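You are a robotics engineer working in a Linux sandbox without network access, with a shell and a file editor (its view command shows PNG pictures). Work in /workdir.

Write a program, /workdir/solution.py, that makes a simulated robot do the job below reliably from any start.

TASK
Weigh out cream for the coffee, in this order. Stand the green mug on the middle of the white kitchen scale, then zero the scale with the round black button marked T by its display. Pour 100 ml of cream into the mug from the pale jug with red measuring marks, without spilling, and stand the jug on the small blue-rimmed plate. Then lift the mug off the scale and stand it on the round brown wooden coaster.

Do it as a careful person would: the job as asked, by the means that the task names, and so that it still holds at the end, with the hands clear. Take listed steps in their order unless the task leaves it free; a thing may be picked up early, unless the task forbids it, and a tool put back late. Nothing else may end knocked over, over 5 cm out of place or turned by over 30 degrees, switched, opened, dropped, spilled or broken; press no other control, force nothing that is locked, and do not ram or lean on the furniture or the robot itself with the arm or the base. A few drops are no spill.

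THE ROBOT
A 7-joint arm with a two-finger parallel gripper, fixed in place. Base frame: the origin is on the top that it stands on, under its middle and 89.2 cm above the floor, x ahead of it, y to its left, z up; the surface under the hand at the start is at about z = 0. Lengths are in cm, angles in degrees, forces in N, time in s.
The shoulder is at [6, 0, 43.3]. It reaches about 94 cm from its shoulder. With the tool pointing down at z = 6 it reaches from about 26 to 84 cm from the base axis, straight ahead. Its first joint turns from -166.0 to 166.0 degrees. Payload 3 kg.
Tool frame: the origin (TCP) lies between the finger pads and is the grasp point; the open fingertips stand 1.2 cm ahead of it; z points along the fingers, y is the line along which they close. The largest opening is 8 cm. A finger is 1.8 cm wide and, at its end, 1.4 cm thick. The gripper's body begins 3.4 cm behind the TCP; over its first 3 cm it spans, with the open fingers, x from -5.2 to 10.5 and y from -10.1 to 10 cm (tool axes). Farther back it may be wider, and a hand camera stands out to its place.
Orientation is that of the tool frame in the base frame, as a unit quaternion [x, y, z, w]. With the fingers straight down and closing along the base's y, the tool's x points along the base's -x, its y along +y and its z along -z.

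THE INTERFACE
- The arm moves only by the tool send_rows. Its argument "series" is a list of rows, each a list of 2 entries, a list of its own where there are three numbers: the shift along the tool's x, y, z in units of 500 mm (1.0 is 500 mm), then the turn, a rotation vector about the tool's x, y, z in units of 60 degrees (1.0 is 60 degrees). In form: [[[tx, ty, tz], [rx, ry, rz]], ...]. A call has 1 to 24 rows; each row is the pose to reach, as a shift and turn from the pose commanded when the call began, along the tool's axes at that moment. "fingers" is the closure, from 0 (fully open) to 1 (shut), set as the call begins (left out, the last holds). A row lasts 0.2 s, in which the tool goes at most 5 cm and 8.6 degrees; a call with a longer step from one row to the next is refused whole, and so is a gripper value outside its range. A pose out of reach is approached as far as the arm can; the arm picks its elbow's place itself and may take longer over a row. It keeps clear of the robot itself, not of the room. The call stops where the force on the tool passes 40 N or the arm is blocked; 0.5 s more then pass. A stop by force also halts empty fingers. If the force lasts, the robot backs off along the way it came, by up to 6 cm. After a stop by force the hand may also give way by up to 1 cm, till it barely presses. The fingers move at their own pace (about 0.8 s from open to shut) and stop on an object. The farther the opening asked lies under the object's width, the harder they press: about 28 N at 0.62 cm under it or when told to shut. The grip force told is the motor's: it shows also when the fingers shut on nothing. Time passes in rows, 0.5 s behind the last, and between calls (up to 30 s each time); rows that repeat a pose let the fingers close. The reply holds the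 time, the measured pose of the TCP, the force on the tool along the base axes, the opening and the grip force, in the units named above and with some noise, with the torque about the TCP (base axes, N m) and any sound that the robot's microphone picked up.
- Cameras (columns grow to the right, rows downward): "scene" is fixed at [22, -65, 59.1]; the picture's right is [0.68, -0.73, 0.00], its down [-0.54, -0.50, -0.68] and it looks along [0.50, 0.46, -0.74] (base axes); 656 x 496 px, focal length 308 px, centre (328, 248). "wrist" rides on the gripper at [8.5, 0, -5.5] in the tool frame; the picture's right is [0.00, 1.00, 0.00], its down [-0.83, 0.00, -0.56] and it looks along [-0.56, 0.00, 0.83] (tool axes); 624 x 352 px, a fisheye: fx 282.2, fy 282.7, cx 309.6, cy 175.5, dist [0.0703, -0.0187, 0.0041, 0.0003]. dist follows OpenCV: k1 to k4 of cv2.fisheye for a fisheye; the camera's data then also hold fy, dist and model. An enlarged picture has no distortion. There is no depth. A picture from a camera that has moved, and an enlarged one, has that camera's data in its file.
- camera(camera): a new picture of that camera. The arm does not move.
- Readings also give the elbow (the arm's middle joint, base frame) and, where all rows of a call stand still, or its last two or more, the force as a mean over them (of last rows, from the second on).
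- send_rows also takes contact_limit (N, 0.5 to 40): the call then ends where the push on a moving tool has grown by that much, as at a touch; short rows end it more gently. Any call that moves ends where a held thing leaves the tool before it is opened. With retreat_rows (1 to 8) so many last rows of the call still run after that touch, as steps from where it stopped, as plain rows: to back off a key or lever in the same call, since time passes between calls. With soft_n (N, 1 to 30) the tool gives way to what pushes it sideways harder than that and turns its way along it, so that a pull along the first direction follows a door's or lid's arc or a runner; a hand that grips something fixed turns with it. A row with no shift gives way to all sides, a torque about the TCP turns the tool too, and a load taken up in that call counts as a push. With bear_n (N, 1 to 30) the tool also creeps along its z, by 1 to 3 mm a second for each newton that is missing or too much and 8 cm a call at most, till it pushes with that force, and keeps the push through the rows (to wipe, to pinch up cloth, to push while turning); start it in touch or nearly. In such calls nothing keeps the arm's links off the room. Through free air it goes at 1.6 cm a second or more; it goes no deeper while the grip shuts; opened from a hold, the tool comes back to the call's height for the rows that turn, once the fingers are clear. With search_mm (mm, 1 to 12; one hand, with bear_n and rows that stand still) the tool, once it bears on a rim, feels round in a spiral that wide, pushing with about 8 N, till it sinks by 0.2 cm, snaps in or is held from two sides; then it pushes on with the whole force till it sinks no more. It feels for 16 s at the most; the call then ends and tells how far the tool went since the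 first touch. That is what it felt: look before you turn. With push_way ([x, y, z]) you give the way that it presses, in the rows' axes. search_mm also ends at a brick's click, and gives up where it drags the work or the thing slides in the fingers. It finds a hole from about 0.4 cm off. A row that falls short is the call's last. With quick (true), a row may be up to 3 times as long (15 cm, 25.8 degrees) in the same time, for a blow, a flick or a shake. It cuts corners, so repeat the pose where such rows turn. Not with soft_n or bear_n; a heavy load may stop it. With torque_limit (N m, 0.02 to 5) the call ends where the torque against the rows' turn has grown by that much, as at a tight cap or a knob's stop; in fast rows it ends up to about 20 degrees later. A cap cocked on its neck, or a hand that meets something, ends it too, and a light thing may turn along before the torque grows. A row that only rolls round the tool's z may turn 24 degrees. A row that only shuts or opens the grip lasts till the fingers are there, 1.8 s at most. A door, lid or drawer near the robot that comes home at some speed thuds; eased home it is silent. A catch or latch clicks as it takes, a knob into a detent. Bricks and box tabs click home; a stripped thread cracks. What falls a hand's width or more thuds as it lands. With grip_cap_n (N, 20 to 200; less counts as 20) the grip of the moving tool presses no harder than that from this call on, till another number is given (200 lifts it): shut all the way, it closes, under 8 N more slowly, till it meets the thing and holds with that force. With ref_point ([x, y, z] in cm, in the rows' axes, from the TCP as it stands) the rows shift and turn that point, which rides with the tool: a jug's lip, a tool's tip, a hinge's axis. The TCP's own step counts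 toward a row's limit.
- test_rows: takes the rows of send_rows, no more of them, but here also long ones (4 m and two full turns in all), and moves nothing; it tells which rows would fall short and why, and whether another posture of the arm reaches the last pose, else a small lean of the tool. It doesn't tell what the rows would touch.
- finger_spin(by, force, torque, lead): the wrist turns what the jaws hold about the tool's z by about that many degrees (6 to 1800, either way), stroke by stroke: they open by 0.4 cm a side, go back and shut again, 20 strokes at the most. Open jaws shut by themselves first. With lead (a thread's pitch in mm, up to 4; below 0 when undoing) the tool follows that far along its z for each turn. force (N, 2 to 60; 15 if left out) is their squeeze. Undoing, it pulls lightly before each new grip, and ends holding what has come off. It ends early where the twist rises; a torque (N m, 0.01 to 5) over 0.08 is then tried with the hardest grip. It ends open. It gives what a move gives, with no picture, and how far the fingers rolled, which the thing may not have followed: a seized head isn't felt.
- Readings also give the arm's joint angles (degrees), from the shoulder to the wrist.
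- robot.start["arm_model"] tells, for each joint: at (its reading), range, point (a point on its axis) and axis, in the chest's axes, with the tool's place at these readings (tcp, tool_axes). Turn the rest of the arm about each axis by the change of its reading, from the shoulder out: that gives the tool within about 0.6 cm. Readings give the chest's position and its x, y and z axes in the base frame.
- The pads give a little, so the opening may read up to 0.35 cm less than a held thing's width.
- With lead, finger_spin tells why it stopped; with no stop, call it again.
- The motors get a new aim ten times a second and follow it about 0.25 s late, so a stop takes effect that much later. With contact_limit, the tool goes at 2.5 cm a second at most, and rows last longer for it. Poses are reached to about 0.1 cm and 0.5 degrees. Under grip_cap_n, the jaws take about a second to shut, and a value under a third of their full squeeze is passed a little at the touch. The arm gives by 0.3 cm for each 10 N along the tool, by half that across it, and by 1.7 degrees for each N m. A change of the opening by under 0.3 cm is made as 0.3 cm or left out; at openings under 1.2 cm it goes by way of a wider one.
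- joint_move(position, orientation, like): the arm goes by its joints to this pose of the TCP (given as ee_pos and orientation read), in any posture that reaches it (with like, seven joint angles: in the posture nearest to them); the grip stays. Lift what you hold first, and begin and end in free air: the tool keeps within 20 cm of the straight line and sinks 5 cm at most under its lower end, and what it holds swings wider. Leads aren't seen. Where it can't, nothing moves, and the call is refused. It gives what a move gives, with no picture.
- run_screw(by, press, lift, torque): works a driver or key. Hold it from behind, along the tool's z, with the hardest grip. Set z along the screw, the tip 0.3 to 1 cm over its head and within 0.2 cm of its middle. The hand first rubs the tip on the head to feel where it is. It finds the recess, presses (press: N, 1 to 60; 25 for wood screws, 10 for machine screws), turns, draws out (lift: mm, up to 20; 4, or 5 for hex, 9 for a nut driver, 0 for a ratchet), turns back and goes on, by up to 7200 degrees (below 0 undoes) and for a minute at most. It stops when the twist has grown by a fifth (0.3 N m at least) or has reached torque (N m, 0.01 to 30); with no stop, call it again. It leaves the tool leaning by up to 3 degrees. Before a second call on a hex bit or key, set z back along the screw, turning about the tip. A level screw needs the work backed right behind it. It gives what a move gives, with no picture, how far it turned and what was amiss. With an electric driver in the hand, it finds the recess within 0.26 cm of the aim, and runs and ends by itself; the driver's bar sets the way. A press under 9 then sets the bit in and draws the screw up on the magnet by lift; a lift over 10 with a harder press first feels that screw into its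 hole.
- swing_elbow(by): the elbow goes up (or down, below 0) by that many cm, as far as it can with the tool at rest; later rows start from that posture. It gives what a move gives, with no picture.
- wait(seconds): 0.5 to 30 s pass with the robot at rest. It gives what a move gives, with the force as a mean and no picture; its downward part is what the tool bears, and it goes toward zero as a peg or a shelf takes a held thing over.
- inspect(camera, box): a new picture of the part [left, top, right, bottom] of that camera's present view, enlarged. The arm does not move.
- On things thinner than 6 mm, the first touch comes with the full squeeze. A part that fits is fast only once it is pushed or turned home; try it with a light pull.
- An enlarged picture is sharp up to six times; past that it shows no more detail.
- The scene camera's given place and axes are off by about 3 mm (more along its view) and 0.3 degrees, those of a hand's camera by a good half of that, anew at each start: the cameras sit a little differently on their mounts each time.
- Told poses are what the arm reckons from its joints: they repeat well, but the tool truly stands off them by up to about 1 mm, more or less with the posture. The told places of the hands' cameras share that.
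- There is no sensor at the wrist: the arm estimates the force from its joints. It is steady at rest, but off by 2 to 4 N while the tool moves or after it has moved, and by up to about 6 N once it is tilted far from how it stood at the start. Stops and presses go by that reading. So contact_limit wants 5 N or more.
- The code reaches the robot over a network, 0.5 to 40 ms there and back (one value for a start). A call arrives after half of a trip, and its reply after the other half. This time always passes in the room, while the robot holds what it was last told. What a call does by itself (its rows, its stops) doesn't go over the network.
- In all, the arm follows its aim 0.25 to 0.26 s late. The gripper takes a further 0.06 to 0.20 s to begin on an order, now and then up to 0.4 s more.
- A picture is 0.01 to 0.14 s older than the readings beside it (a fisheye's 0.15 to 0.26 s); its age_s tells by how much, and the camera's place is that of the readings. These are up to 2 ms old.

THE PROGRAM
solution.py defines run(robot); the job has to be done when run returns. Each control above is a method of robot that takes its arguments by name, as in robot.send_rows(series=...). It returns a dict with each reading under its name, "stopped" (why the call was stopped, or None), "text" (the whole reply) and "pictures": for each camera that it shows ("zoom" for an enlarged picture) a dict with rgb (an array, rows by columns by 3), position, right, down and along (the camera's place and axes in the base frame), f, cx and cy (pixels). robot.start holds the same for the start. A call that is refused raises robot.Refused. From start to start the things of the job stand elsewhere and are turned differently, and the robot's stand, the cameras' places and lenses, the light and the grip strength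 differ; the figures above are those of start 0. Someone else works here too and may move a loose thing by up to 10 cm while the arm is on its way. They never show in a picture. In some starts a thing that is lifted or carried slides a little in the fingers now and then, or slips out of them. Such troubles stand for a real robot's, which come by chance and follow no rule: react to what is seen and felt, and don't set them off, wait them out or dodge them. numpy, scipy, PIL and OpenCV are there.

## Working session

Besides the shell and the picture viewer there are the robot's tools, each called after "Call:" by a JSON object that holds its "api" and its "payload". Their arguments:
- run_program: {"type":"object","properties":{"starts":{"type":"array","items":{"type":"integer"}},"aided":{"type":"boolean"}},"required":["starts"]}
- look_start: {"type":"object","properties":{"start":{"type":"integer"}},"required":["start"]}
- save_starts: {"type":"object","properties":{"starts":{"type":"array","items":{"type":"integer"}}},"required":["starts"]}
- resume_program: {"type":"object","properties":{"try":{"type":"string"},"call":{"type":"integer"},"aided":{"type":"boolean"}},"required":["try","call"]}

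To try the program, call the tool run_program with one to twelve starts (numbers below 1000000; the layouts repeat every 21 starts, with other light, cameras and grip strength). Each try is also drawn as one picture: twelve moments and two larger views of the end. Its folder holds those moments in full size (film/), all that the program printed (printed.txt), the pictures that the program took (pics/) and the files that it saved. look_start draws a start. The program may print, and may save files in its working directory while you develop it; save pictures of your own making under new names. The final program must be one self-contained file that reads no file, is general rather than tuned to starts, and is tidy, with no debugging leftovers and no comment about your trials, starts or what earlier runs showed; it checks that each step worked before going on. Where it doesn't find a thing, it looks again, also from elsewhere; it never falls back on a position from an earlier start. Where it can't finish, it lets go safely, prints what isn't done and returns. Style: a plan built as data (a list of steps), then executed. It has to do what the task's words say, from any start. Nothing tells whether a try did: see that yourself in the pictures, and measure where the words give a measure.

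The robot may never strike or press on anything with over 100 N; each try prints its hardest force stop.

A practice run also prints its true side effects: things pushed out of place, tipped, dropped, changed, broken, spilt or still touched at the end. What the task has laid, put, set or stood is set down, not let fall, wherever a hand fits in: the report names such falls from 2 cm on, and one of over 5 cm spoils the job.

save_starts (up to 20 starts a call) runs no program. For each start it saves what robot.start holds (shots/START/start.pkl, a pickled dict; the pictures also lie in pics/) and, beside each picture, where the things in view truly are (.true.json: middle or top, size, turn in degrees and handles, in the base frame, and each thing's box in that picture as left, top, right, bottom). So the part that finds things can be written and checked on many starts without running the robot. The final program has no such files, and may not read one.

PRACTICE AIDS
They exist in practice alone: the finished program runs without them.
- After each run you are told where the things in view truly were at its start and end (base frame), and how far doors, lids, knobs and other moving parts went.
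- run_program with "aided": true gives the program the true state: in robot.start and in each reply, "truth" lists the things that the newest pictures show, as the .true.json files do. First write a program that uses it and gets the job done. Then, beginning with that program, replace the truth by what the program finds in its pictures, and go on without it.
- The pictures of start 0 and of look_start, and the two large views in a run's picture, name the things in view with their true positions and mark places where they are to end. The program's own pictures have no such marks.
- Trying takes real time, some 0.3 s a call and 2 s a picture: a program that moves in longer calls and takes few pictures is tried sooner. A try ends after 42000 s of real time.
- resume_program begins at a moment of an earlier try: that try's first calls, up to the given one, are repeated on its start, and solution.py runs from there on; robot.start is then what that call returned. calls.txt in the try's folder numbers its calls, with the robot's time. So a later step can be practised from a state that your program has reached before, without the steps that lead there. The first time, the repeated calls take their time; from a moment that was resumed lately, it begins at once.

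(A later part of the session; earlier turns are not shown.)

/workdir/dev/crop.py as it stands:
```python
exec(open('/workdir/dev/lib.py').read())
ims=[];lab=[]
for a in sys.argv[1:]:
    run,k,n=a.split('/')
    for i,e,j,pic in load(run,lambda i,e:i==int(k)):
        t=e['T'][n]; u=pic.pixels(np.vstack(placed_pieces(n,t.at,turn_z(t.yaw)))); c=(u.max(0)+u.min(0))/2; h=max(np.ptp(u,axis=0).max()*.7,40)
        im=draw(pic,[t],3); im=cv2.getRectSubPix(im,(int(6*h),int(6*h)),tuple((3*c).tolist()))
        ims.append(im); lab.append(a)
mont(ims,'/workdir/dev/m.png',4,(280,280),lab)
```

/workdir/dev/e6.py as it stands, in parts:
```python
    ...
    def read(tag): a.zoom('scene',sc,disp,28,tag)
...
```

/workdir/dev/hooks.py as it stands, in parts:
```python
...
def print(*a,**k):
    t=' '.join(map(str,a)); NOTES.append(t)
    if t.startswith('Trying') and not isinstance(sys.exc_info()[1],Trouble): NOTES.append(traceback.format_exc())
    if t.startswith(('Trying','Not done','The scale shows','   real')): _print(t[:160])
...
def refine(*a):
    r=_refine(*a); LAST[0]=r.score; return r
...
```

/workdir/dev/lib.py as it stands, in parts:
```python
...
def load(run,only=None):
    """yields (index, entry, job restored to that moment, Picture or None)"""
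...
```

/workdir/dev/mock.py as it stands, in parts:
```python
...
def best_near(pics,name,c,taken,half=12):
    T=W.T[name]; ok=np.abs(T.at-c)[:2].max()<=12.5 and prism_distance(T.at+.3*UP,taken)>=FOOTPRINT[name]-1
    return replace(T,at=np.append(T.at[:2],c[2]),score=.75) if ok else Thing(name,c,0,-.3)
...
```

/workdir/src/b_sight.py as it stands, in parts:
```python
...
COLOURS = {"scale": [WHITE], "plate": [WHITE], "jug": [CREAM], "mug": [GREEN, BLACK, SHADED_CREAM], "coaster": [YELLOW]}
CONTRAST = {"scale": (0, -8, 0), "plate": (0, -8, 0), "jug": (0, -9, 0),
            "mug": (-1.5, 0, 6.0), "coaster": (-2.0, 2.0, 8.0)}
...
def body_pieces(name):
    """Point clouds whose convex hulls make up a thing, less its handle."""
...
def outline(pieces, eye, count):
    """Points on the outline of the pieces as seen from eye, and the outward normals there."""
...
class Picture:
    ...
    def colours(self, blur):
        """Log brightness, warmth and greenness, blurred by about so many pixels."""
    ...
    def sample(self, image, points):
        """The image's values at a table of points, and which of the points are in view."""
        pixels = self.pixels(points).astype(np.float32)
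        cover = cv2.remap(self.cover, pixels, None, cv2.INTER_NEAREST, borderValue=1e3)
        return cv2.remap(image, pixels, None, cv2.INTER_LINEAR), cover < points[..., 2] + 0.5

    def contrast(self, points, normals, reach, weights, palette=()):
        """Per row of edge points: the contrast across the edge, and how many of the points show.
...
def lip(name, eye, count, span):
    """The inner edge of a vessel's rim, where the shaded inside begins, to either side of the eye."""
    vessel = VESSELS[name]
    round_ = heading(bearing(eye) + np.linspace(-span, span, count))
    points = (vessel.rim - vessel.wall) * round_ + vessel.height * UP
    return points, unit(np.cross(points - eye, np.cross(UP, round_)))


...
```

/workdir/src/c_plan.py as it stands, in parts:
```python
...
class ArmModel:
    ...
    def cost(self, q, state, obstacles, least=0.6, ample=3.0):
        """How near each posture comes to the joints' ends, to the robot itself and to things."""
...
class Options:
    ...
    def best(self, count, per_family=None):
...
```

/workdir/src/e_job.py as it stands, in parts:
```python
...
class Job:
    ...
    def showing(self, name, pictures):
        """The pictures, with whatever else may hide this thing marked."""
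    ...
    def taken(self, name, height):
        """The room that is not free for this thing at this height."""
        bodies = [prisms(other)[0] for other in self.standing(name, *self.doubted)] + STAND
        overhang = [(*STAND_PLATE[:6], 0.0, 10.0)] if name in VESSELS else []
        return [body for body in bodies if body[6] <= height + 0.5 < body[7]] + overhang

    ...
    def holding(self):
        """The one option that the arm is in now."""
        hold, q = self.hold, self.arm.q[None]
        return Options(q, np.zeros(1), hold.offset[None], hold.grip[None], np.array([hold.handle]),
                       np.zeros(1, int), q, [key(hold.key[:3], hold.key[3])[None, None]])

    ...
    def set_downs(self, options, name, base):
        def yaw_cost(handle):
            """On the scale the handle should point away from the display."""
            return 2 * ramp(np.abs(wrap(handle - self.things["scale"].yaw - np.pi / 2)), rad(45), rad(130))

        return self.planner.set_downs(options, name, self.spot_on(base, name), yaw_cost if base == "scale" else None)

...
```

Call:
{"api": "run_program", "payload": {"starts": [44,53,54,55,56,57,58,59,60,48,49,52], "aided": true}}

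```text
start 44: the program ran to its end; ended at 214 s after 166 calls; force stops 0; side effects: none; picture: runs/018_start44/film.png
truly, at the start (base frame, cm): green mug middle [26.1, 29.2, 4.9], turned 148.0 degrees; kitchen scale pan top [56.0, 20.1, 1.8], turned 0.0 degrees; kitchen scale tare button middle [61.5, 9.7, 1.9], slid to -0.0 (shut 0.0, open 0.2); pitcher of cream middle [75.9, 32.8, 6.0], turned -97.0 degrees; used side plate middle [88.7, 5.6, 1.0], turned 90.0 degrees; birch coaster middle [21.2, 4.7, 0.4], turned -30.0 degrees
truly, at the end (base frame, cm): green mug middle [19.4, 5.6, 5.7], turned 125.0 degrees; kitchen scale pan top [56.0, 20.1, 1.8], turned 0.0 degrees; kitchen scale tare button middle [61.5, 9.7, 1.9], slid to -0.0 (shut 0.0, open 0.2); pitcher of cream middle [87.5, 3.6, 7.9], turned -111.0 degrees; used side plate middle [88.7, 5.6, 1.0], turned 90.0 degrees; birch coaster middle [21.2, 4.7, 0.4], turned -30.0 degrees
truly, parts that move: kitchen scale tare button slides from 0 (shut) to 2 (open) mm: -0 at the start, -0 to 1.3 on the way, -0 at the end
The scale shows 100 g of cream.
   real 2332 s, cpu 39 s, sim 214 s, calls 166

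start 53: the program ran to its end; ended at 213 s after 170 calls; force stops 0; side effects: none; picture: runs/018_start53/film.png
truly, at the start (base frame, cm): green mug middle [28.2, 26.8, 4.9], turned 101.0 degrees; kitchen scale pan top [46.5, 39.5, 1.8], turned 45.0 degrees; kitchen scale tare button middle [57.7, 36.1, 1.9], slid to -0.0 (shut 0.0, open 0.2); pitcher of cream middle [60.2, 64.2, 6.0], turned -148.0 degrees; used side plate middle [77.5, 33.8, 1.0], turned -38.0 degrees; birch coaster middle [57.3, 15.8, 0.4], turned -79.0 degrees; kitchen scale middle [47.7, 38.2, 0.9], turned 45.0 degrees
truly, at the end (base frame, cm): green mug middle [57.4, 17.1, 5.7], turned 92.0 degrees; kitchen scale pan top [46.5, 39.5, 1.8], turned 45.0 degrees; kitchen scale tare button middle [57.7, 36.1, 1.9], slid to -0.0 (shut 0.0, open 0.2); pitcher of cream middle [77.0, 35.9, 7.9], turned 120.0 degrees; used side plate middle [77.5, 33.8, 1.0], turned -38.0 degrees; birch coaster middle [57.3, 15.8, 0.4], turned -79.0 degrees; kitchen scale middle [47.7, 38.2, 0.9], turned 45.0 degrees
truly, parts that move: kitchen scale tare button slides from 0 (shut) to 2 (open) mm: -0 at the start, -0 to 1.5 on the way, -0 at the end
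The scale shows 102 g of cream.
   real 2424 s, cpu 34 s, sim 213 s, calls 170

start 54: the program ran to its end; ended at 231 s after 184 calls; force stops 0; side effects: none; picture: runs/018_start54/film.png
truly, at the start (base frame, cm): green mug middle [26.1, 30.6, 4.9], turned 119.0 degrees; kitchen scale pan top [50.3, 20.1, 1.8], turned 0.0 degrees; kitchen scale tare button middle [55.8, 9.7, 1.9], slid to -0.0 (shut 0.0, open 0.2); pitcher of cream middle [68.1, 32.0, 6.0], turned -35.0 degrees; used side plate middle [81.1, 4.3, 1.0], turned -135.0 degrees; birch coaster middle [23.1, 1.8, 0.4], turned 135.0 degrees; kitchen scale middle [50.3, 18.3, 0.9], turned 0.0 degrees
truly, at the end (base frame, cm): green mug middle [23.2, 0.3, 5.7], turned -91.0 degrees; kitchen scale pan top [50.3, 20.1, 1.8], turned 0.0 degrees; kitchen scale tare button middle [55.8, 9.7, 1.9], slid to -0.0 (shut 0.0, open 0.2); pitcher of cream middle [82.7, 3.3, 7.9], turned -16.0 degrees; used side plate middle [81.1, 4.3, 1.0], turned -135.0 degrees; birch coaster middle [23.1, 1.8, 0.4], turned 135.0 degrees
truly, parts that move: kitchen scale tare button slides from 0 (shut) to 2 (open) mm: -0 at the start, -0 to 1.1 on the way, -0 at the end
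The scale shows 100 g of cream.
Trying to stand the mug on the coaster: a move was cut short (stopped in row 6: the held thing left the tool; the commanded pose is now the measured one).
   real 2383 s, cpu 38 s, sim 230 s, calls 184

start 55: the program ran to its end; ended at 229 s after 179 calls; force stops 1, the hardest at 40 N; side effects: none; picture: runs/018_start55/film.png
truly, at the start (base frame, cm): green mug middle [23.7, 25.1, 4.9], turned 64.0 degrees; kitchen scale pan top [46.1, 15.1, 1.8], turned 0.0 degrees; kitchen scale tare button middle [51.6, 4.7, 1.9], slid to -0.0 (shut 0.0, open 0.2); pitcher of cream middle [74.0, 27.6, 6.0], turned 179.0 degrees; used side plate middle [68.7, 4.9, 1.0], turned -93.0 degrees; birch coaster middle [22.0, 6.9, 0.4], turned -92.0 degrees
truly, at the end (base frame, cm): green mug middle [21.2, 6.3, 5.7], turned -127.0 degrees; kitchen scale pan top [46.1, 15.1, 1.8], turned 0.0 degrees; kitchen scale tare button middle [51.6, 4.7, 1.9], slid to -0.0 (shut 0.0, open 0.2); pitcher of cream middle [70.0, 6.6, 7.9], turned 58.0 degrees; used side plate middle [68.7, 4.9, 1.0], turned -93.0 degrees; birch coaster middle [22.0, 6.9, 0.4], turned -92.0 degrees
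truly, parts that move: kitchen scale tare button slides from 0 (shut) to 2 (open) mm: -0 at the start, -0 to 1.1 on the way, -0 at the end
The scale shows 99 g of cream.
Trying to stand the mug on the coaster: a move was cut short (stopped in row 5: the held thing left the tool; the commanded pose is now the measured one).
   real 2301 s, cpu 38 s, sim 229 s, calls 179

start 56: the program ran to its end; ended at 241 s after 188 calls; force stops 0; side effects: none; picture: runs/018_start56/film.png
truly, at the start (base frame, cm): green mug middle [26.3, 28.8, 4.9], turned 119.0 degrees; kitchen scale pan top [49.8, 20.1, 1.8], turned 0.0 degrees; kitchen scale tare button middle [55.3, 9.7, 1.9], slid to -0.0 (shut 0.0, open 0.2); pitcher of cream middle [70.1, 3.9, 6.0], turned -171.0 degrees; used side plate middle [93.0, 6.2, 1.0], turned -10.0 degrees; birch coaster middle [25.9, 1.8, 0.4], turned -156.0 degrees
truly, at the end (base frame, cm): green mug middle [25.1, 0.4, 5.7], turned -124.0 degrees; kitchen scale pan top [49.8, 20.1, 1.8], turned 0.0 degrees; kitchen scale tare button middle [55.3, 9.7, 1.9], slid to -0.0 (shut 0.0, open 0.2); pitcher of cream middle [91.2, 5.8, 7.9], turned -157.0 degrees; used side plate middle [93.0, 6.2, 1.0], turned -10.0 degrees; birch coaster middle [25.9, 1.8, 0.4], turned -156.0 degrees
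truly, parts that move: kitchen scale tare button slides from 0 (shut) to 2 (open) mm: -0 at the start, -0 to 1.2 on the way, -0 at the end
The scale shows 102 g of cream.
   real 2399 s, cpu 42 s, sim 241 s, calls 188

start 57: the program ran to its end; ended at 224 s after 177 calls; force stops 0; side effects: none; picture: runs/018_start57/film.png
truly, at the start (base frame, cm): green mug middle [18.6, 32.2, 4.9], turned -172.0 degrees; kitchen scale pan top [39.7, 20.1, 1.8], turned 0.0 degrees; kitchen scale tare button middle [45.2, 9.7, 1.9], slid to -0.0 (shut 0.0, open 0.2); pitcher of cream middle [58.9, 33.0, 6.0], turned 27.0 degrees; used side plate middle [76.7, -1.5, 1.0], turned 49.0 degrees; birch coaster middle [22.0, 12.5, 0.4], turned 76.0 degrees; kitchen scale middle [39.7, 18.3, 0.9], turned 0.0 degrees
truly, at the end (base frame, cm): green mug middle [22.2, 10.9, 5.7], turned -84.0 degrees; kitchen scale pan top [39.7, 20.1, 1.8], turned 0.0 degrees; kitchen scale tare button middle [45.2, 9.7, 1.9], slid to -0.0 (shut 0.0, open 0.2); pitcher of cream middle [78.5, -0.5, 7.9], turned 43.0 degrees; used side plate middle [76.7, -1.5, 1.0], turned 48.0 degrees; birch coaster middle [22.0, 12.5, 0.4], turned 76.0 degrees
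truly, parts that move: kitchen scale tare button slides from 0 (shut) to 2 (open) mm: -0 at the start, -0 to 1.3 on the way, -0 at the end
Trying to stand the mug on the middle of the scale: the mug is no longer where it was.
The scale shows 100 g of cream.
   real 2342 s, cpu 35 s, sim 224 s, calls 177

start 58: the program ran to its end; ended at 282 s after 221 calls; force stops 0; side effects: none; picture: runs/018_start58/film.png
truly, at the start (base frame, cm): green mug middle [49.6, -49.6, 4.9], turned -33.0 degrees; kitchen scale pan top [36.3, -36.5, 1.8], turned 135.0 degrees; kitchen scale tare button middle [39.8, -25.2, 1.9], slid to -0.0 (shut 0.0, open 0.2); pitcher of cream middle [22.8, -22.0, 6.0], turned 115.0 degrees; used side plate middle [33.9, -3.4, 1.0], turned -146.0 degrees; birch coaster middle [63.3, -60.2, 0.4], turned 58.0 degrees
truly, at the end (base frame, cm): green mug middle [62.7, -61.9, 5.7], turned -104.0 degrees; kitchen scale pan top [36.3, -36.5, 1.8], turned 135.0 degrees; kitchen scale tare button middle [39.8, -25.2, 1.9], slid to -0.0 (shut 0.0, open 0.2); pitcher of cream middle [31.8, -4.9, 7.9], turned -142.0 degrees; used side plate middle [33.9, -3.4, 1.0], turned -146.0 degrees; birch coaster middle [63.3, -60.2, 0.4], turned 58.0 degrees
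truly, parts that move: kitchen scale tare button slides from 0 (shut) to 2 (open) mm: -0 at the start, -0 to 1.2 on the way, -0 at the end
Trying to stand the mug on the middle of the scale: the mug has slid down in the fingers.
Trying to pour 100 ml of cream into the mug: the jug has slid down in the fingers.
The scale shows 102 g of cream.
   real 2571 s, cpu 42 s, sim 281 s, calls 221

start 59: the program ran to its end; ended at 205 s after 164 calls; force stops 0; side effects: none; picture: runs/018_start59/film.png
truly, at the start (base frame, cm): green mug middle [44.4, -8.0, 4.9], turned 151.0 degrees; kitchen scale pan top [59.1, -30.7, 1.8], turned -45.0 degrees; kitchen scale tare button middle [55.7, -41.9, 1.9], slid to -0.0 (shut 0.0, open 0.2); pitcher of cream middle [74.5, -39.5, 6.0], turned -145.0 degrees; used side plate middle [60.1, -62.3, 1.0], turned -130.0 degrees; birch coaster middle [20.2, -24.2, 0.4], turned -121.0 degrees; kitchen scale middle [57.9, -31.9, 0.9], turned -45.0 degrees
truly, at the end (base frame, cm): green mug middle [20.5, -23.1, 5.7], turned 73.0 degrees; kitchen scale pan top [59.1, -30.7, 1.8], turned -45.0 degrees; kitchen scale tare button middle [55.7, -41.9, 1.9], slid to -0.0 (shut 0.0, open 0.2); pitcher of cream middle [58.2, -63.9, 7.9], turned -131.0 degrees; used side plate middle [60.1, -62.3, 1.0], turned -130.0 degrees; birch coaster middle [20.2, -24.2, 0.4], turned -121.0 degrees
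truly, parts that move: kitchen scale tare button slides from 0 (shut) to 2 (open) mm: -0 at the start, -0 to 1.1 on the way, -0 at the end
The scale shows 99 g of cream.
   real 2225 s, cpu 30 s, sim 205 s, calls 164

start 60: the program ran to its end; ended at 195 s after 162 calls; force stops 0; side effects: none; picture: runs/018_start60/film.png
truly, at the start (base frame, cm): green mug middle [28.1, 31.7, 4.9], turned -67.0 degrees; kitchen scale pan top [51.8, 20.1, 1.8], turned 0.0 degrees; kitchen scale tare button middle [57.3, 9.7, 1.9], slid to -0.0 (shut 0.0, open 0.2); pitcher of cream middle [83.6, 29.0, 6.0], turned -178.0 degrees; used side plate middle [79.8, 9.8, 1.0], turned -167.0 degrees; birch coaster middle [25.8, 14.8, 0.4], turned 97.0 degrees; kitchen scale middle [51.8, 18.3, 0.9], turned 0.0 degrees
truly, at the end (base frame, cm): green mug middle [25.6, 16.9, 5.7], turned 83.0 degrees; kitchen scale pan top [51.8, 20.1, 1.8], turned 0.0 degrees; kitchen scale tare button middle [57.3, 9.7, 1.9], slid to -0.0 (shut 0.0, open 0.2); pitcher of cream middle [79.9, 11.9, 7.9], turned 95.0 degrees; used side plate middle [79.8, 9.8, 1.0], turned -167.0 degrees; birch coaster middle [25.8, 14.8, 0.4], turned 97.0 degrees
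truly, parts that move: kitchen scale tare button slides from 0 (shut) to 2 (open) mm: -0 at the start, -0 to 1.1 on the way, -0 at the end
The scale shows 99 g of cream.
   real 2271 s, cpu 32 s, sim 195 s, calls 162

start 48: the program ran to its end; ended at 194 s after 168 calls; force stops 0; side effects: none; picture: runs/018_start48/film.png
truly, at the start (base frame, cm): green mug middle [34.0, -16.9, 4.9], turned 116.0 degrees; kitchen scale pan top [20.1, -38.5, 1.8], turned -90.0 degrees; kitchen scale tare button middle [9.7, -44.0, 1.9], slid to -0.0 (shut 0.0, open 0.2); pitcher of cream middle [23.1, -65.7, 6.0], turned 114.0 degrees; used side plate middle [4.8, -60.0, 1.0], turned 12.0 degrees; birch coaster middle [10.0, -20.0, 0.4], turned 74.0 degrees; kitchen scale middle [18.3, -38.5, 0.9], turned -90.0 degrees
truly, at the end (base frame, cm): green mug middle [8.9, -18.7, 5.7], turned 138.0 degrees; kitchen scale pan top [20.1, -38.5, 1.8], turned -90.0 degrees; kitchen scale tare button middle [9.7, -44.0, 1.9], slid to -0.0 (shut 0.0, open 0.2); pitcher of cream middle [2.4, -59.4, 7.9], turned 164.0 degrees; used side plate middle [4.8, -60.0, 1.0], turned 12.0 degrees; birch coaster middle [10.0, -20.0, 0.4], turned 74.0 degrees
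truly, parts that move: kitchen scale tare button slides from 0 (shut) to 2 (open) mm: -0 at the start, -0 to 1.4 on the way, -0 at the end
The scale shows 101 g of cream.
   real 2317 s, cpu 33 s, sim 194 s, calls 168

start 49: the program ran to its end; ended at 193 s after 165 calls; force stops 0; side effects: none; picture: runs/018_start49/film.png
truly, at the start (base frame, cm): green mug middle [23.5, 16.8, 4.9], turned -157.0 degrees; kitchen scale pan top [52.8, 10.1, 1.8], turned 0.0 degrees; kitchen scale tare button middle [58.3, -0.3, 1.9], slid to -0.0 (shut 0.0, open 0.2); pitcher of cream middle [74.3, 14.2, 6.0], turned -156.0 degrees; used side plate middle [83.5, -11.6, 1.0], turned 8.0 degrees; birch coaster middle [32.4, -10.2, 0.4], turned -139.0 degrees; kitchen scale middle [52.8, 8.3, 0.9], turned 0.0 degrees
truly, at the end (base frame, cm): green mug middle [31.1, -9.0, 5.7], turned 132.0 degrees; kitchen scale pan top [52.8, 10.1, 1.8], turned 0.0 degrees; kitchen scale tare button middle [58.3, -0.3, 1.9], slid to -0.0 (shut 0.0, open 0.2); pitcher of cream middle [85.7, -12.3, 7.9], turned -16.0 degrees; used side plate middle [83.5, -11.6, 1.0], turned 8.0 degrees; birch coaster middle [32.4, -10.2, 0.4], turned -139.0 degrees
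truly, parts that move: kitchen scale tare button slides from 0 (shut) to 2 (open) mm: -0 at the start, -0 to 1.5 on the way, -0 at the end
The scale shows 102 g of cream.
   real 2241 s, cpu 32 s, sim 193 s, calls 165

start 52: the program ran to its end; ended at 200 s after 160 calls; force stops 1, the hardest at 40 N; side effects: none; picture: runs/018_start52/film.png
truly, at the start (base frame, cm): green mug middle [32.5, -3.0, 4.9], turned -83.0 degrees; kitchen scale pan top [46.3, -24.9, 1.8], turned -45.0 degrees; kitchen scale tare button middle [42.9, -36.2, 1.9], slid to -0.0 (shut 0.0, open 0.2); pitcher of cream middle [76.8, -41.2, 6.0], turned -139.0 degrees; used side plate middle [52.3, -54.5, 1.0], turned 25.0 degrees; birch coaster middle [23.3, -17.0, 0.4], turned 111.0 degrees; kitchen scale middle [45.1, -26.2, 0.9], turned -45.0 degrees
truly, at the end (base frame, cm): green mug middle [24.7, -16.4, 5.7], turned 14.0 degrees; kitchen scale pan top [46.3, -24.9, 1.8], turned -45.0 degrees; kitchen scale tare button middle [42.9, -36.2, 1.9], slid to -0.0 (shut 0.0, open 0.2); pitcher of cream middle [54.4, -54.9, 7.9], turned -5.0 degrees; used side plate middle [52.3, -54.5, 1.0], turned 25.0 degrees; birch coaster middle [23.3, -17.0, 0.4], turned 111.0 degrees
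truly, parts that move: kitchen scale tare button slides from 0 (shut) to 2 (open) mm: -0 at the start, -0 to 0.9 on the way, -0 at the end
The scale shows 99 g of cream.
   real 2213 s, cpu 33 s, sim 200 s, calls 160
```

```bash
cd /workdir; for d in runs/018_start*; do echo "== $d: $(grep -E 'look|pin |moved|stopped|refused|test\]|out of reach|heard' $d/notes.txt | awk '/look/ && ($3=="False" || $4<0.5 || $6>0.55){print;next} /pin / && ($3<0.45 || $5>0.55){print;next} !/look|pin /{print}' | sed -E 's/ +/ /g' | cut -c1-90 | tr '\n' '|')"; done | cut -c1-700; echo; grep -h "pour .* None" runs/018_start*/notes.txt | wc -l; for d in runs/018_start*; do echo "$d $(grep -E '^   grip' $d/notes.txt | awk '{printf "%s:%s ",substr($2,1,1),$6}') onset $(grep '^   pour' $d/notes.txt | awk '$3>1{print $2; exit}') max $(grep '^   pour' $d/notes.txt | awk '{if($2>m)m=$2}END{print m}')"; done
```

```text
== runs/018_start44:  [send_rows] heard: click t 73.9|
== runs/018_start48:  [send_rows] heard: click t 69.1| look mug True 0.46 err 0.11 dz 0.0 yaw 2 t 194.2|
== runs/018_start49:  [send_rows] heard: click t 75.5|
== runs/018_start52:  [send_rows] heard: click t 77.9| [stopped] send_rows stopped in row 15: the force on the tool passed its limit at 40 N (th|
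== runs/018_start53:  look jug False [73. 48. 0.] t 30.4| [send_rows] heard: click t 82.2|
== runs/018_start54:  look coaster True 0.74 err 0.57 dz 0.0 yaw 0 t 22.8| [send_rows] heard: click t 70.3| look jug True 0.83 err 0.77 dz 0.1 yaw 0 t 158.9| [stopped] send_rows stopped in row 6: the held thing left the tool; the commanded pose is|Trying to stand the mug on the coaster: a move was cut short (stopped in row 6: the held t| look mug True 0.68 err 0.62 dz 0.0 yaw 1 t 188.7| look mug True 0.58 err 0.69 dz 0.0 yaw -89 t 230.5|
== runs/018_start55:  [stopped] send_rows stopped in row 12: the force on the tool passed its limit at 40 N (th| [send_rows] heard: click t 71.8| [stopped] send_rows stopped in row 5: the held thing left the tool; the commanded pose is|Trying to stand the mug on the coaster: a move was cut short (stopped in row 5: the held t|
== runs/018_start56:  look coaster True 0.65 err 0.62 dz 0.0 yaw 0 t 59.1| [send_rows] heard: click t 106.2|
== runs/018_start57:  [truth] mug moved [20.3 32.4 0. ] -> [25.1 29.1 0. ] yaw -172->-166 tilt 0 t 38.6 tcp [21| pin mug -0.10 err 5.42 dz 0.0 yaw -6| [send_rows] heard: click t 92.1| look jug True 0.45 err 2.14 dz 0.1 yaw -3 t 182.0| look mug True 0.53 err 0.58 dz 0.0 yaw 4 t 223.7|
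== runs/018_start58:  [send_rows] heard: click t 102.5| pin jug 0.42 err 0.43 dz 0.0 yaw 1| pin jug 0.39 err 0.43 dz 0.0 yaw 1| look jug False [ 24. -24. 0.] t 150.7| pin jug 0.39 err 0.28 dz 0.0 yaw 0| pin jug 0.31 err 0.28 dz 0.0 yaw 0| [test] would fall short: row 19, 20, 21, 22, 23, 24 (row 19: joint 5, 7 at its end (1 is | [test] would fall short: row 21, 22, 23, 24 (row 21: joint 5, 7 at its end (1 is at the s| [test] would fall short: row 18, 19, 20, 21, 22, 23, 24 (row 18: joint 5, 7 at its end (1| [test] would fall short: row 17, 18, 19, 20, 21, 22, 23, 24 (row 17: joint 5, 7 at its en| [test] would fall short: row 22, 23, 24 (row 22: joint 5, 7 at its end (1 is at the shoul|
== runs/018_start59:  [send_rows] heard: click t 75.2|
== runs/018_start60:  [send_rows] heard: click t 75.0| pin coaster 0.56 err 0.77 dz 0.0 yaw 0|

0
runs/018_start44 m:-0.2/0.0 m:-0.2/0.0 j:-0.0/0.0 j:0.5/0.0 j:0.4/0.0 j:0.1/0.0 m:-0.0/0.0 m:0.8/0.0  onset 57.2 max 63.6
runs/018_start48 m:-0.1/0.0 m:-0.2/0.0 j:0.8/0.0 j:0.3/0.0 j:0.2/0.0 j:0.0/0.0 m:-0.2/0.0 m:-0.2/0.0  onset 57.2 max 66.9
runs/018_start49 m:0.2/0.0 m:0.2/0.0 j:0.7/0.0 j:0.3/0.0 j:0.3/0.0 j:0.1/0.0 m:0.1/0.0 m:0.3/0.0  onset 57.2 max 65.7
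runs/018_start52 m:-0.1/0.0 m:-0.1/0.0 j:0.2/0.0 j:0.4/0.0 j:0.0/0.0 j:-0.2/0.0 m:-0.1/0.0 m:-0.1/0.0  onset 57.2 max 63.4
runs/018_start53 m:-0.1/0.0 m:0.1/0.0 j:1.0/1.0 j:1.1/1.0 j:0.9/1.0 j:0.7/1.0 m:0.1/0.0 m:-0.0/0.0  onset 54.9 max 63.6
runs/018_start54 m:0.3/0.0 m:0.2/0.0 j:1.0/1.0 j:1.1/1.0 j:1.1/1.0 j:0.4/1.0 m:0.1/0.0 m:0.1/0.0 m:0.2/0.0  onset 57.2 max 63.7
runs/018_start55 m:-0.2/0.0 m:-0.2/0.0 j:0.0/0.0 j:0.3/0.0 j:0.2/0.0 j:0.1/0.0 m:0.1/0.0 m:1.0/1.0  onset 54.9 max 63.1
runs/018_start56 m:-0.0/0.0 m:-0.1/0.0 j:0.5/0.0 j:0.7/0.0 j:0.7/0.0 j:0.4/0.0 m:0.0/0.0 m:0.6/0.0  onset 57.2 max 64.0
runs/018_start57 m:0.2/0.0 m:0.2/0.0 j:1.0/1.0 j:0.5/1.0 j:0.4/1.0 j:0.4/1.0 m:0.1/0.0 m:0.5/0.0  onset 57.2 max 63.9
runs/018_start58 m:1.7/1.7 m:1.7/1.7 m:0.0/0.0 m:-0.1/0.0 j:-0.2/0.0 j:2.9/2.9 j:2.9/2.9 j:-0.1/0.0 j:0.2/0.0 j:0.2/0.0 j:-0.1/0.0 m:0.1/0.0 m:0.1/0.0  onset 57.2 max 64.9
runs/018_start59 m:0.1/0.0 m:1.3/1.3 j:0.4/0.0 j:0.6/0.0 j:0.5/0.0 j:0.9/0.0 m:0.3/0.0 m:1.3/1.3  onset 54.9 max 63.0
runs/018_start60 m:0.4/0.0 m:0.4/0.0 j:0.2/0.0 j:0.5/0.0 j:0.5/0.0 j:0.2/0.0 m:0.2/0.0 m:0.5/0.0  onset 54.9 max 63.4
```

```bash
cd /workdir; python3 -c "
import cv2
im=cv2.imread('runs/018_start55/film.png'); print(im.shape); k=1300/im.shape[1]; cv2.imwrite('dev/m.png',cv2.resize(im,None,fx=k,fy=k,interpolation=cv2.INTER_AREA))"; ls runs/018_start55 runs/018_start55/film
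```

```text
(1000, 1280, 3)
runs/018_start55:
calls.txt
film
film.png
log.pkl
notes.txt
pics
printed.txt
solution.py

runs/018_start55/film:
00_0s.png
01_19s.png
02_44s.png
03_55s.png
04_81s.png
05_94s.png
06_111s.png
07_131s.png
08_156s.png
09_183s.png
10_212s.png
11_229s.png
```

View /workdir/dev/m.png

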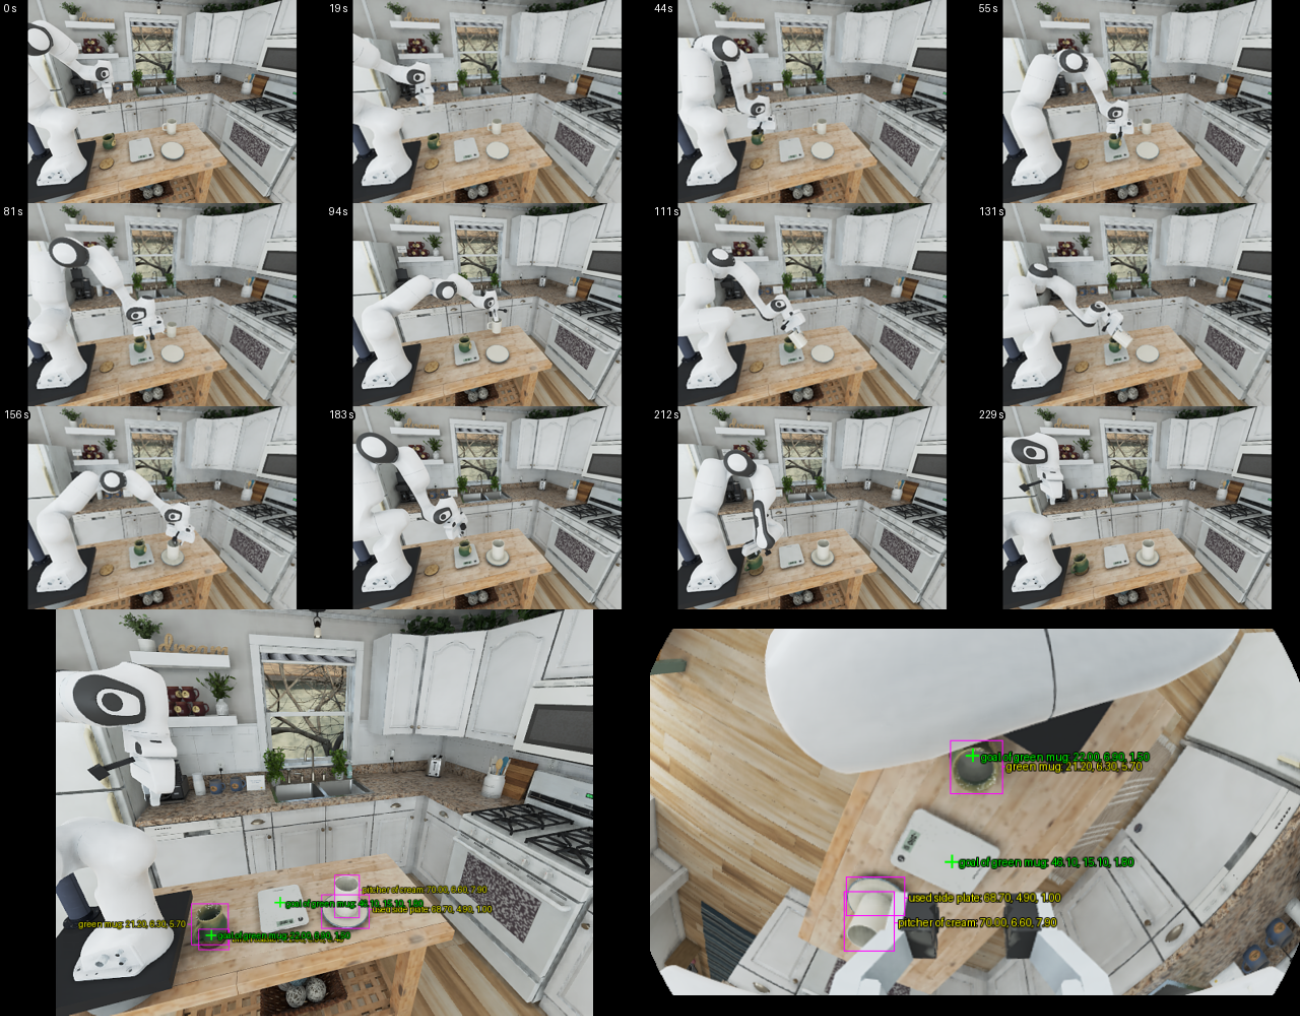

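```bash
cd /workdir; export OPENBLAS_NUM_THREADS=1; python3 - <<'E'
import pickle,glob,numpy as np
for d in sorted(glob.glob('runs/018_start*')):
    st,L=pickle.load(open(d+'/log.pkl','rb')); out=[]
    for i,e in enumerate(L):
        if e['call']=='send_rows' and e['kw'].get('fingers')==1.0 and 'pick_up' in e['stack']:
            h=L[i+1]['hold']; lean=np.degrees(np.arcsin(h['grip'][1,2]))
            out.append('%s#%d lean %.0f h %.0f gap %.2f>%.2f F%.0f%s'%(h['name'],i,lean,np.degrees(h['handle']),e['rep']['finger_gap'],L[i+1]['rep']['finger_gap'],e['rep']['finger_force'],' SLIP' if L[i+1]['rep']['stopped'] else ''))
    print(d[-2:],' | '.join(out))
for s in (57,58):
    st,L=pickle.load(open('runs/018_start%d/log.pkl'%s,'rb'))
    print(s,[(i,e['stack'][-5:-2][0],e['rep'].get('time_s')) for i,e in enumerate(L) if e['call']=='camera' and e['kw']['camera']=='wrist' and ('look_closely' in e['stack'] or 'pick_up' in e['stack'])][-14:])
    print([(i,e['call']) for i,e in enumerate(L) if e['call']=='test_rows'])
E
grep -E "test\]" runs/018_start58/notes.txt | head -2 | cut -c1-330
```

```text
44 mug#20 lean 0 h -90 gap 0.49>0.49 F23 | jug#51 lean 12 h -105 gap 0.63>0.61 F23 | mug#146 lean 42 h -15 gap 0.75>0.75 F23
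48 mug#18 lean 0 h -30 gap 0.80>0.80 F24 | jug#49 lean 12 h 120 gap 0.42>0.42 F24 | mug#149 lean -12 h 60 gap 0.53>0.53 F24
49 mug#20 lean 12 h 0 gap 0.79>0.79 F24 | jug#51 lean 12 h 120 gap 0.36>0.36 F24 | mug#148 lean 12 h 0 gap 0.82>0.82 F24
52 mug#20 lean -12 h 75 gap 0.76>0.76 F40 | jug#51 lean 12 h -90 gap 0.29>0.29 F40 | mug#143 lean 24 h -75 gap 0.85>0.85 F40
53 mug#23 lean 0 h -90 gap 0.46>0.46 F42 | jug#54 lean 24 h -120 gap 0.44>0.44 F42 | mug#153 lean 0 h 60 gap 0.48>0.48 F42
54 mug#19 lean 0 h -75 gap 0.76>0.76 F36 | jug#50 lean 12 h -105 gap 0.56>0.56 F36 | mug#146 lean -12 h 75 gap 0.80>0.80 F36 | mug#165 lean -12 h 75 gap 0.80>0.80 F36
55 mug#19 lean 12 h -105 gap 0.79>0.79 F42 | jug#50 lean 12 h -75 gap 0.59>0.58 F42 | mug#144 lean -12 h 15 gap 0.68>0.00 F42 SLIP | mug#159 lean -12 h 15 gap 0.68>0.67 F42
56 mug#40 lean 0 h -90 gap 0.48>0.48 F32 | jug#71 lean 24 h -90 gap 0.33>0.30 F32 | mug#169 lean -12 h 90 gap 0.54>0.54 F32
57 mug#31 lean 0 h -45 gap 0.49>0.49 F29 | jug#62 lean 12 h -90 gap 0.30>0.30 F29 | mug#158 lean -12 h 75 gap 0.80>0.80 F29
58 mug#19 lean 0 h 15 gap 0.49>0.38 F27 | mug#40 lean 0 h 15 gap 0.56>0.56 F27 | jug#71 lean 24 h 120 gap 0.28>0.28 F27 | jug#102 lean 12 h 120 gap 0.42>0.42 F27 | mug#204 lean 0 h -45 gap 0.66>0.66 F27
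59 mug#18 lean 0 h -15 gap 0.48>0.48 F32 | jug#51 lean 0 h -105 gap 0.59>0.57 F32 | mug#145 lean 12 h -15 gap 0.55>0.55 F32
60 mug#18 lean 0 h 60 gap 0.66>0.58 F20 | jug#51 lean 24 h -105 gap 0.65>0.64 F20 | mug#145 lean 24 h -90 gap 0.60>0.60 F21
57 [(17, 'carry_out', None), (24, 'find', None), (27, 'carry_out', None), (29, 'carry_out', None), (33, 'pick_up', None), (45, 'find', None), (58, 'carry_out', None), (60, 'carry_out', None), (64, 'pick_up', None), (151, 'find', None), (154, 'carry_out', None), (156, 'carry_out', None), (160, 'pick_up', None), (174, 'find', None)]
[(35, 'test_rows'), (66, 'test_rows'), (139, 'test_rows'), (162, 'test_rows')]
58 [(54, 'find', None), (67, 'carry_out', None), (69, 'carry_out', None), (73, 'pick_up', None), (92, 'find', None), (95, 'find', None), (98, 'carry_out', None), (100, 'carry_out', None), (104, 'pick_up', None), (197, 'find', None), (200, 'carry_out', None), (202, 'carry_out', None), (206, 'pick_up', None), (218, 'find', None)]
[(44, 'test_rows'), (75, 'test_rows'), (80, 'test_rows'), (106, 'test_rows'), (181, 'test_rows'), (182, 'test_rows'), (183, 'test_rows'), (184, 'test_rows'), (185, 'test_rows'), (186, 'test_rows'), (208, 'test_rows')]
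   [test] would fall short: row 19, 20, 21, 22, 23, 24 (row 19: joint 5, 7 at its end (1 is at the shoulder); short by 0.4 cm and 63.0 degrees; another posture of the arm reaches the last pose)
   [test] would fall short: row 21, 22, 23, 24 (row 21: joint 5, 7 at its end (1 is at the shoulder); short by 0.4 cm and 61.0 degrees; another posture of the arm reaches the last pose)
```

```bash
cd /workdir; export OPENBLAS_NUM_THREADS=1; cat > dev/t13.py <<'E'
exec(open('/workdir/dev/lib.py').read())
st,L=pickle.load(open('/workdir/runs/018_start58/log.pkl','rb'))
for i in range(176,196):
    e=L[i]; r=e['rep']
    if 'joint angles' in r: print(i,e['stack'][-4:-2],r['ee_pos'],r['joint angles'],None if not e['hold'] else e['hold']['key'].round(2))
for i,e,j,pic in load('18:58',lambda i,e:i==180):
    P=j.set_downs(j.holding(),'jug','plate'); print(len(P)); P=P.best(12)
    for k in range(len(P)): print('%.2f'%P.cost[k],np.degrees(P.paths[1][k,[0,-1],3]).round(),P.paths[1][k,2,:3].round(),np.degrees(P.q[k]).round())
print(np.degrees(j.arm.model.low).round(),np.degrees(j.arm.model.high).round())
E
python3 dev/t13.py; python3 dev/crop.py 18:57/151/jug 18:58/92/jug 18:58/95/jug 18:58/100/jug
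```

```text
176 ['pour', 'tip'] [36.11, -26.75, 20.83] [-52.2, 9.9, 1.7, 143.4, 36.6, 50.2, 101.2] [ 36.02 -24.78  11.07  -1.54   0.73]
177 ['pour', 'tip'] [35.99, -23.76, 17.77] [-46.7, 8.1, 6.6, 154.3, 45.9, 25.8, 96.6] [ 36.03 -25.28   9.92  -1.54   0.52]
178 ['pour', 'tip'] [35.86, -21.12, 14.68] [-49.4, 15.9, 23.9, 155.1, 80.2, -0.5, 71.0] [ 36.03 -25.15   6.9   -1.54   0.26]
187 ['stand', 'carry'] [30.76, -14.39, 14.71] [-47.9, 6.1, 19.7, 168.3, 35.6, 14.5, 24.9] [ 36.04 -25.31   4.6   -1.54   0.  ]
188 ['stand', 'carry'] [33.93, -7.26, 14.78] [-34.5, 6.3, 17.4, 166.6, -17.9, 19.6, -1.5] [ 3.491e+01 -1.422e+01  4.600e+00  3.000e-02  0.000e+00]
191 ['carry_out', 'stand'] [33.92, -7.4, 13.39] [-33.0, 10.1, 14.0, 165.5, -23.6, 17.2, 2.5] [33.78 -3.13  4.6   1.61  0.  ]
192 ['stand', 'lower'] [33.96, -7.4, 12.24] [-34.3, 13.3, 13.8, 164.3, -28.9, 15.9, 6.2] [33.81 -3.25  3.2   1.61  0.  ]
193 ['carry_out', 'stand'] [33.95, -7.36, 12.14] [-34.1, 13.6, 13.5, 164.2, -29.2, 15.7, 6.4] [33.82 -3.22  2.05  1.6  -0.  ]
194 ['stand', 'lower'] [33.9, -7.41, 15.68] [-38.5, 4.0, 21.9, 167.1, -14.1, 21.3, -4.7] None
195 ['stand', 'lower'] [33.93, -7.32, 21.07] [-34.9, -10.7, 23.6, 168.5, 2.1, 33.0, -15.9] None
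13
1.11 [-88. 137.] [ 35. -14.   5.] [-36.  -9.  29. 167. -11.  28. -44.]
1.16 [-88. 122.] [ 35. -14.   5.] [-38.  -9.  30. 167.  -6.  30. -35.]
1.16 [-88. 152.] [ 35. -14.   5.] [-34.  -9.  29. 167. -16.  26. -53.]
1.35 [-88. 167.] [ 35. -14.   5.] [-32.  -9.  28. 169. -20.  23. -63.]
1.36 [-88. 107.] [ 35. -14.   5.] [-40. -10.  31. 167.  -0.  32. -27.]
1.81 [-88.  92.] [ 35. -14.   5.] [-42. -12.  32. 168.   6.  33. -19.]
1.87 [-88. 182.] [ 35. -14.   5.] [-29.  -9.  26. 170. -25.  19. -72.]
2.70 [-88.  77.] [ 44. -13.   5.] [-41. -13.  30. 170.  12.  34. -10.]
2.81 [-88.  77.] [ 35. -14.   5.] [-45. -14.  35. 170.  14.  35. -12.]
3.41 [-88. 197.] [ 35. -14.   5.] [-26. -10.  22. 172. -30.  15. -82.]
5.26 [-88.  62.] [ 35. -14.   5.] [-47. -16.  38. 171.  23.  36.  -4.]
5.29 [-88.  62.] [ 44. -13.   5.] [-43. -16.  33. 172.  20.  35.  -2.]
[-164.  -99. -164.    6. -164.  -33. -209.] [164.  99. 164. 174. 164. 179. 119.]
```

View /workdir/dev/m.png

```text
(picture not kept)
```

```bash
cd /workdir; export OPENBLAS_NUM_THREADS=1; cat > dev/t14.py <<'E'
exec(open('/workdir/dev/lib.py').read())
for run,k in (('18:57',151),('18:58',92),('18:58',95),('18:58',100),('18:58',69)):
    for i,e,j,pic in load(run,lambda i,e:i==k):
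        t=e['T']['jug']; pic=j.showing('jug',[pic])[0]; eye=pic.eye-t.at
        print(run,k,'z',t.at[2])
        for nm,(P,N),w in (('outline',outline(body_pieces('jug'),eye,60),CONTRAST['jug']),('near',lip('jug',eye,30,1.2),(-6,0,0)),('ring',lip('jug',eye,60,np.pi),(-10,0,0))):
            r=[]
            for reach in (1,.5,.2):
                for pal in ((),COLOURS['jug']):
                    c,s=pic.contrast((t.at+P)[None],N[None],reach,w,pal); r.append('%.2f'%(c[0]/max(s[0],1)))
            col,seen=pic.sample(pic.colours(1.5),(t.at+P-N)[None]); print('  ',nm,r,np.percentile(col[seen],[5,50,95],axis=0).round(2).T.tolist() if nm=='outline' else '')
        if t.at[2]>1:
            for z in (0,2.0):
                b=best_near([pic],'jug',np.append(t.at[:2],z),j.taken('jug',z)); f=refine([pic],b); print('   z',z,(b.at-t.at).round(1),b.score,(f.at-t.at).round(1),f.score)
            f=refine([pic],replace(t,at=np.append(t.at[:2],2.0))); print('   from truth',(f.at-t.at).round(1),f.score)
E
python3 dev/t14.py | cut -c1-220
```

```text
18:57 151 z 1.9
   outline ['0.27', '0.27', '0.29', '0.29', '0.23', '0.23'] [[5.07, 5.2, 5.46], [0.03, 0.06, 0.13], [0.01, 0.04, 0.05]]
   near ['0.78', '0.78', '0.85', '0.85', '0.52', '0.52'] 
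   ring ['0.40', '0.40', '0.21', '0.21', '0.06', '0.06'] 
   z 0 [12.  -4.  -1.9] 0.3218608785212682 [13.6 -4.1 -1.9] 0.20074496304031708
   z 2.0 [-1.  -1.   0.1] 0.5760268441268376 [-1.9 -1.   0.1] 0.4534964902060373
   from truth [-0.3 -0.4  0.1] 0.7477014405386789
18:58 92 z 0.0
   outline ['0.53', '0.53', '0.55', '0.55', '0.37', '0.37'] [[4.74, 4.95, 5.13], [0.09, 0.12, 0.18], [0.06, 0.11, 0.12]]
   near ['-0.30', '-0.30', '0.11', '0.11', '0.45', '0.45'] 
   ring ['0.06', '0.06', '-0.05', '-0.05', '0.29', '0.29'] 
18:58 95 z 0.0
   outline ['0.55', '0.55', '0.56', '0.56', '0.36', '0.36'] [[4.89, 5.06, 5.28], [0.09, 0.12, 0.19], [0.07, 0.1, 0.12]]
   near ['-0.39', '-0.39', '-0.11', '-0.11', '0.07', '0.07'] 
   ring ['0.02', '0.02', '-0.02', '-0.02', '0.46', '0.46'] 
18:58 100 z 0.0
   outline ['0.38', '0.38', '0.27', '0.27', '0.21', '0.21'] [[4.58, 4.81, 5.14], [0.07, 0.11, 0.22], [0.06, 0.1, 0.12]]
   near ['0.54', '0.51', '0.52', '0.49', '0.31', '0.28'] 
   ring ['0.72', '0.70', '0.66', '0.64', '0.56', '0.54'] 
18:58 69 z 0.0
   outline ['0.41', '0.41', '0.33', '0.33', '0.30', '0.30'] [[4.61, 4.93, 5.33], [0.08, 0.11, 0.24], [0.07, 0.1, 0.12]]
   near ['0.26', '0.23', '0.53', '0.49', '0.64', '0.61'] 
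   ring ['0.29', '0.27', '0.38', '0.36', '0.59', '0.57'] 
```

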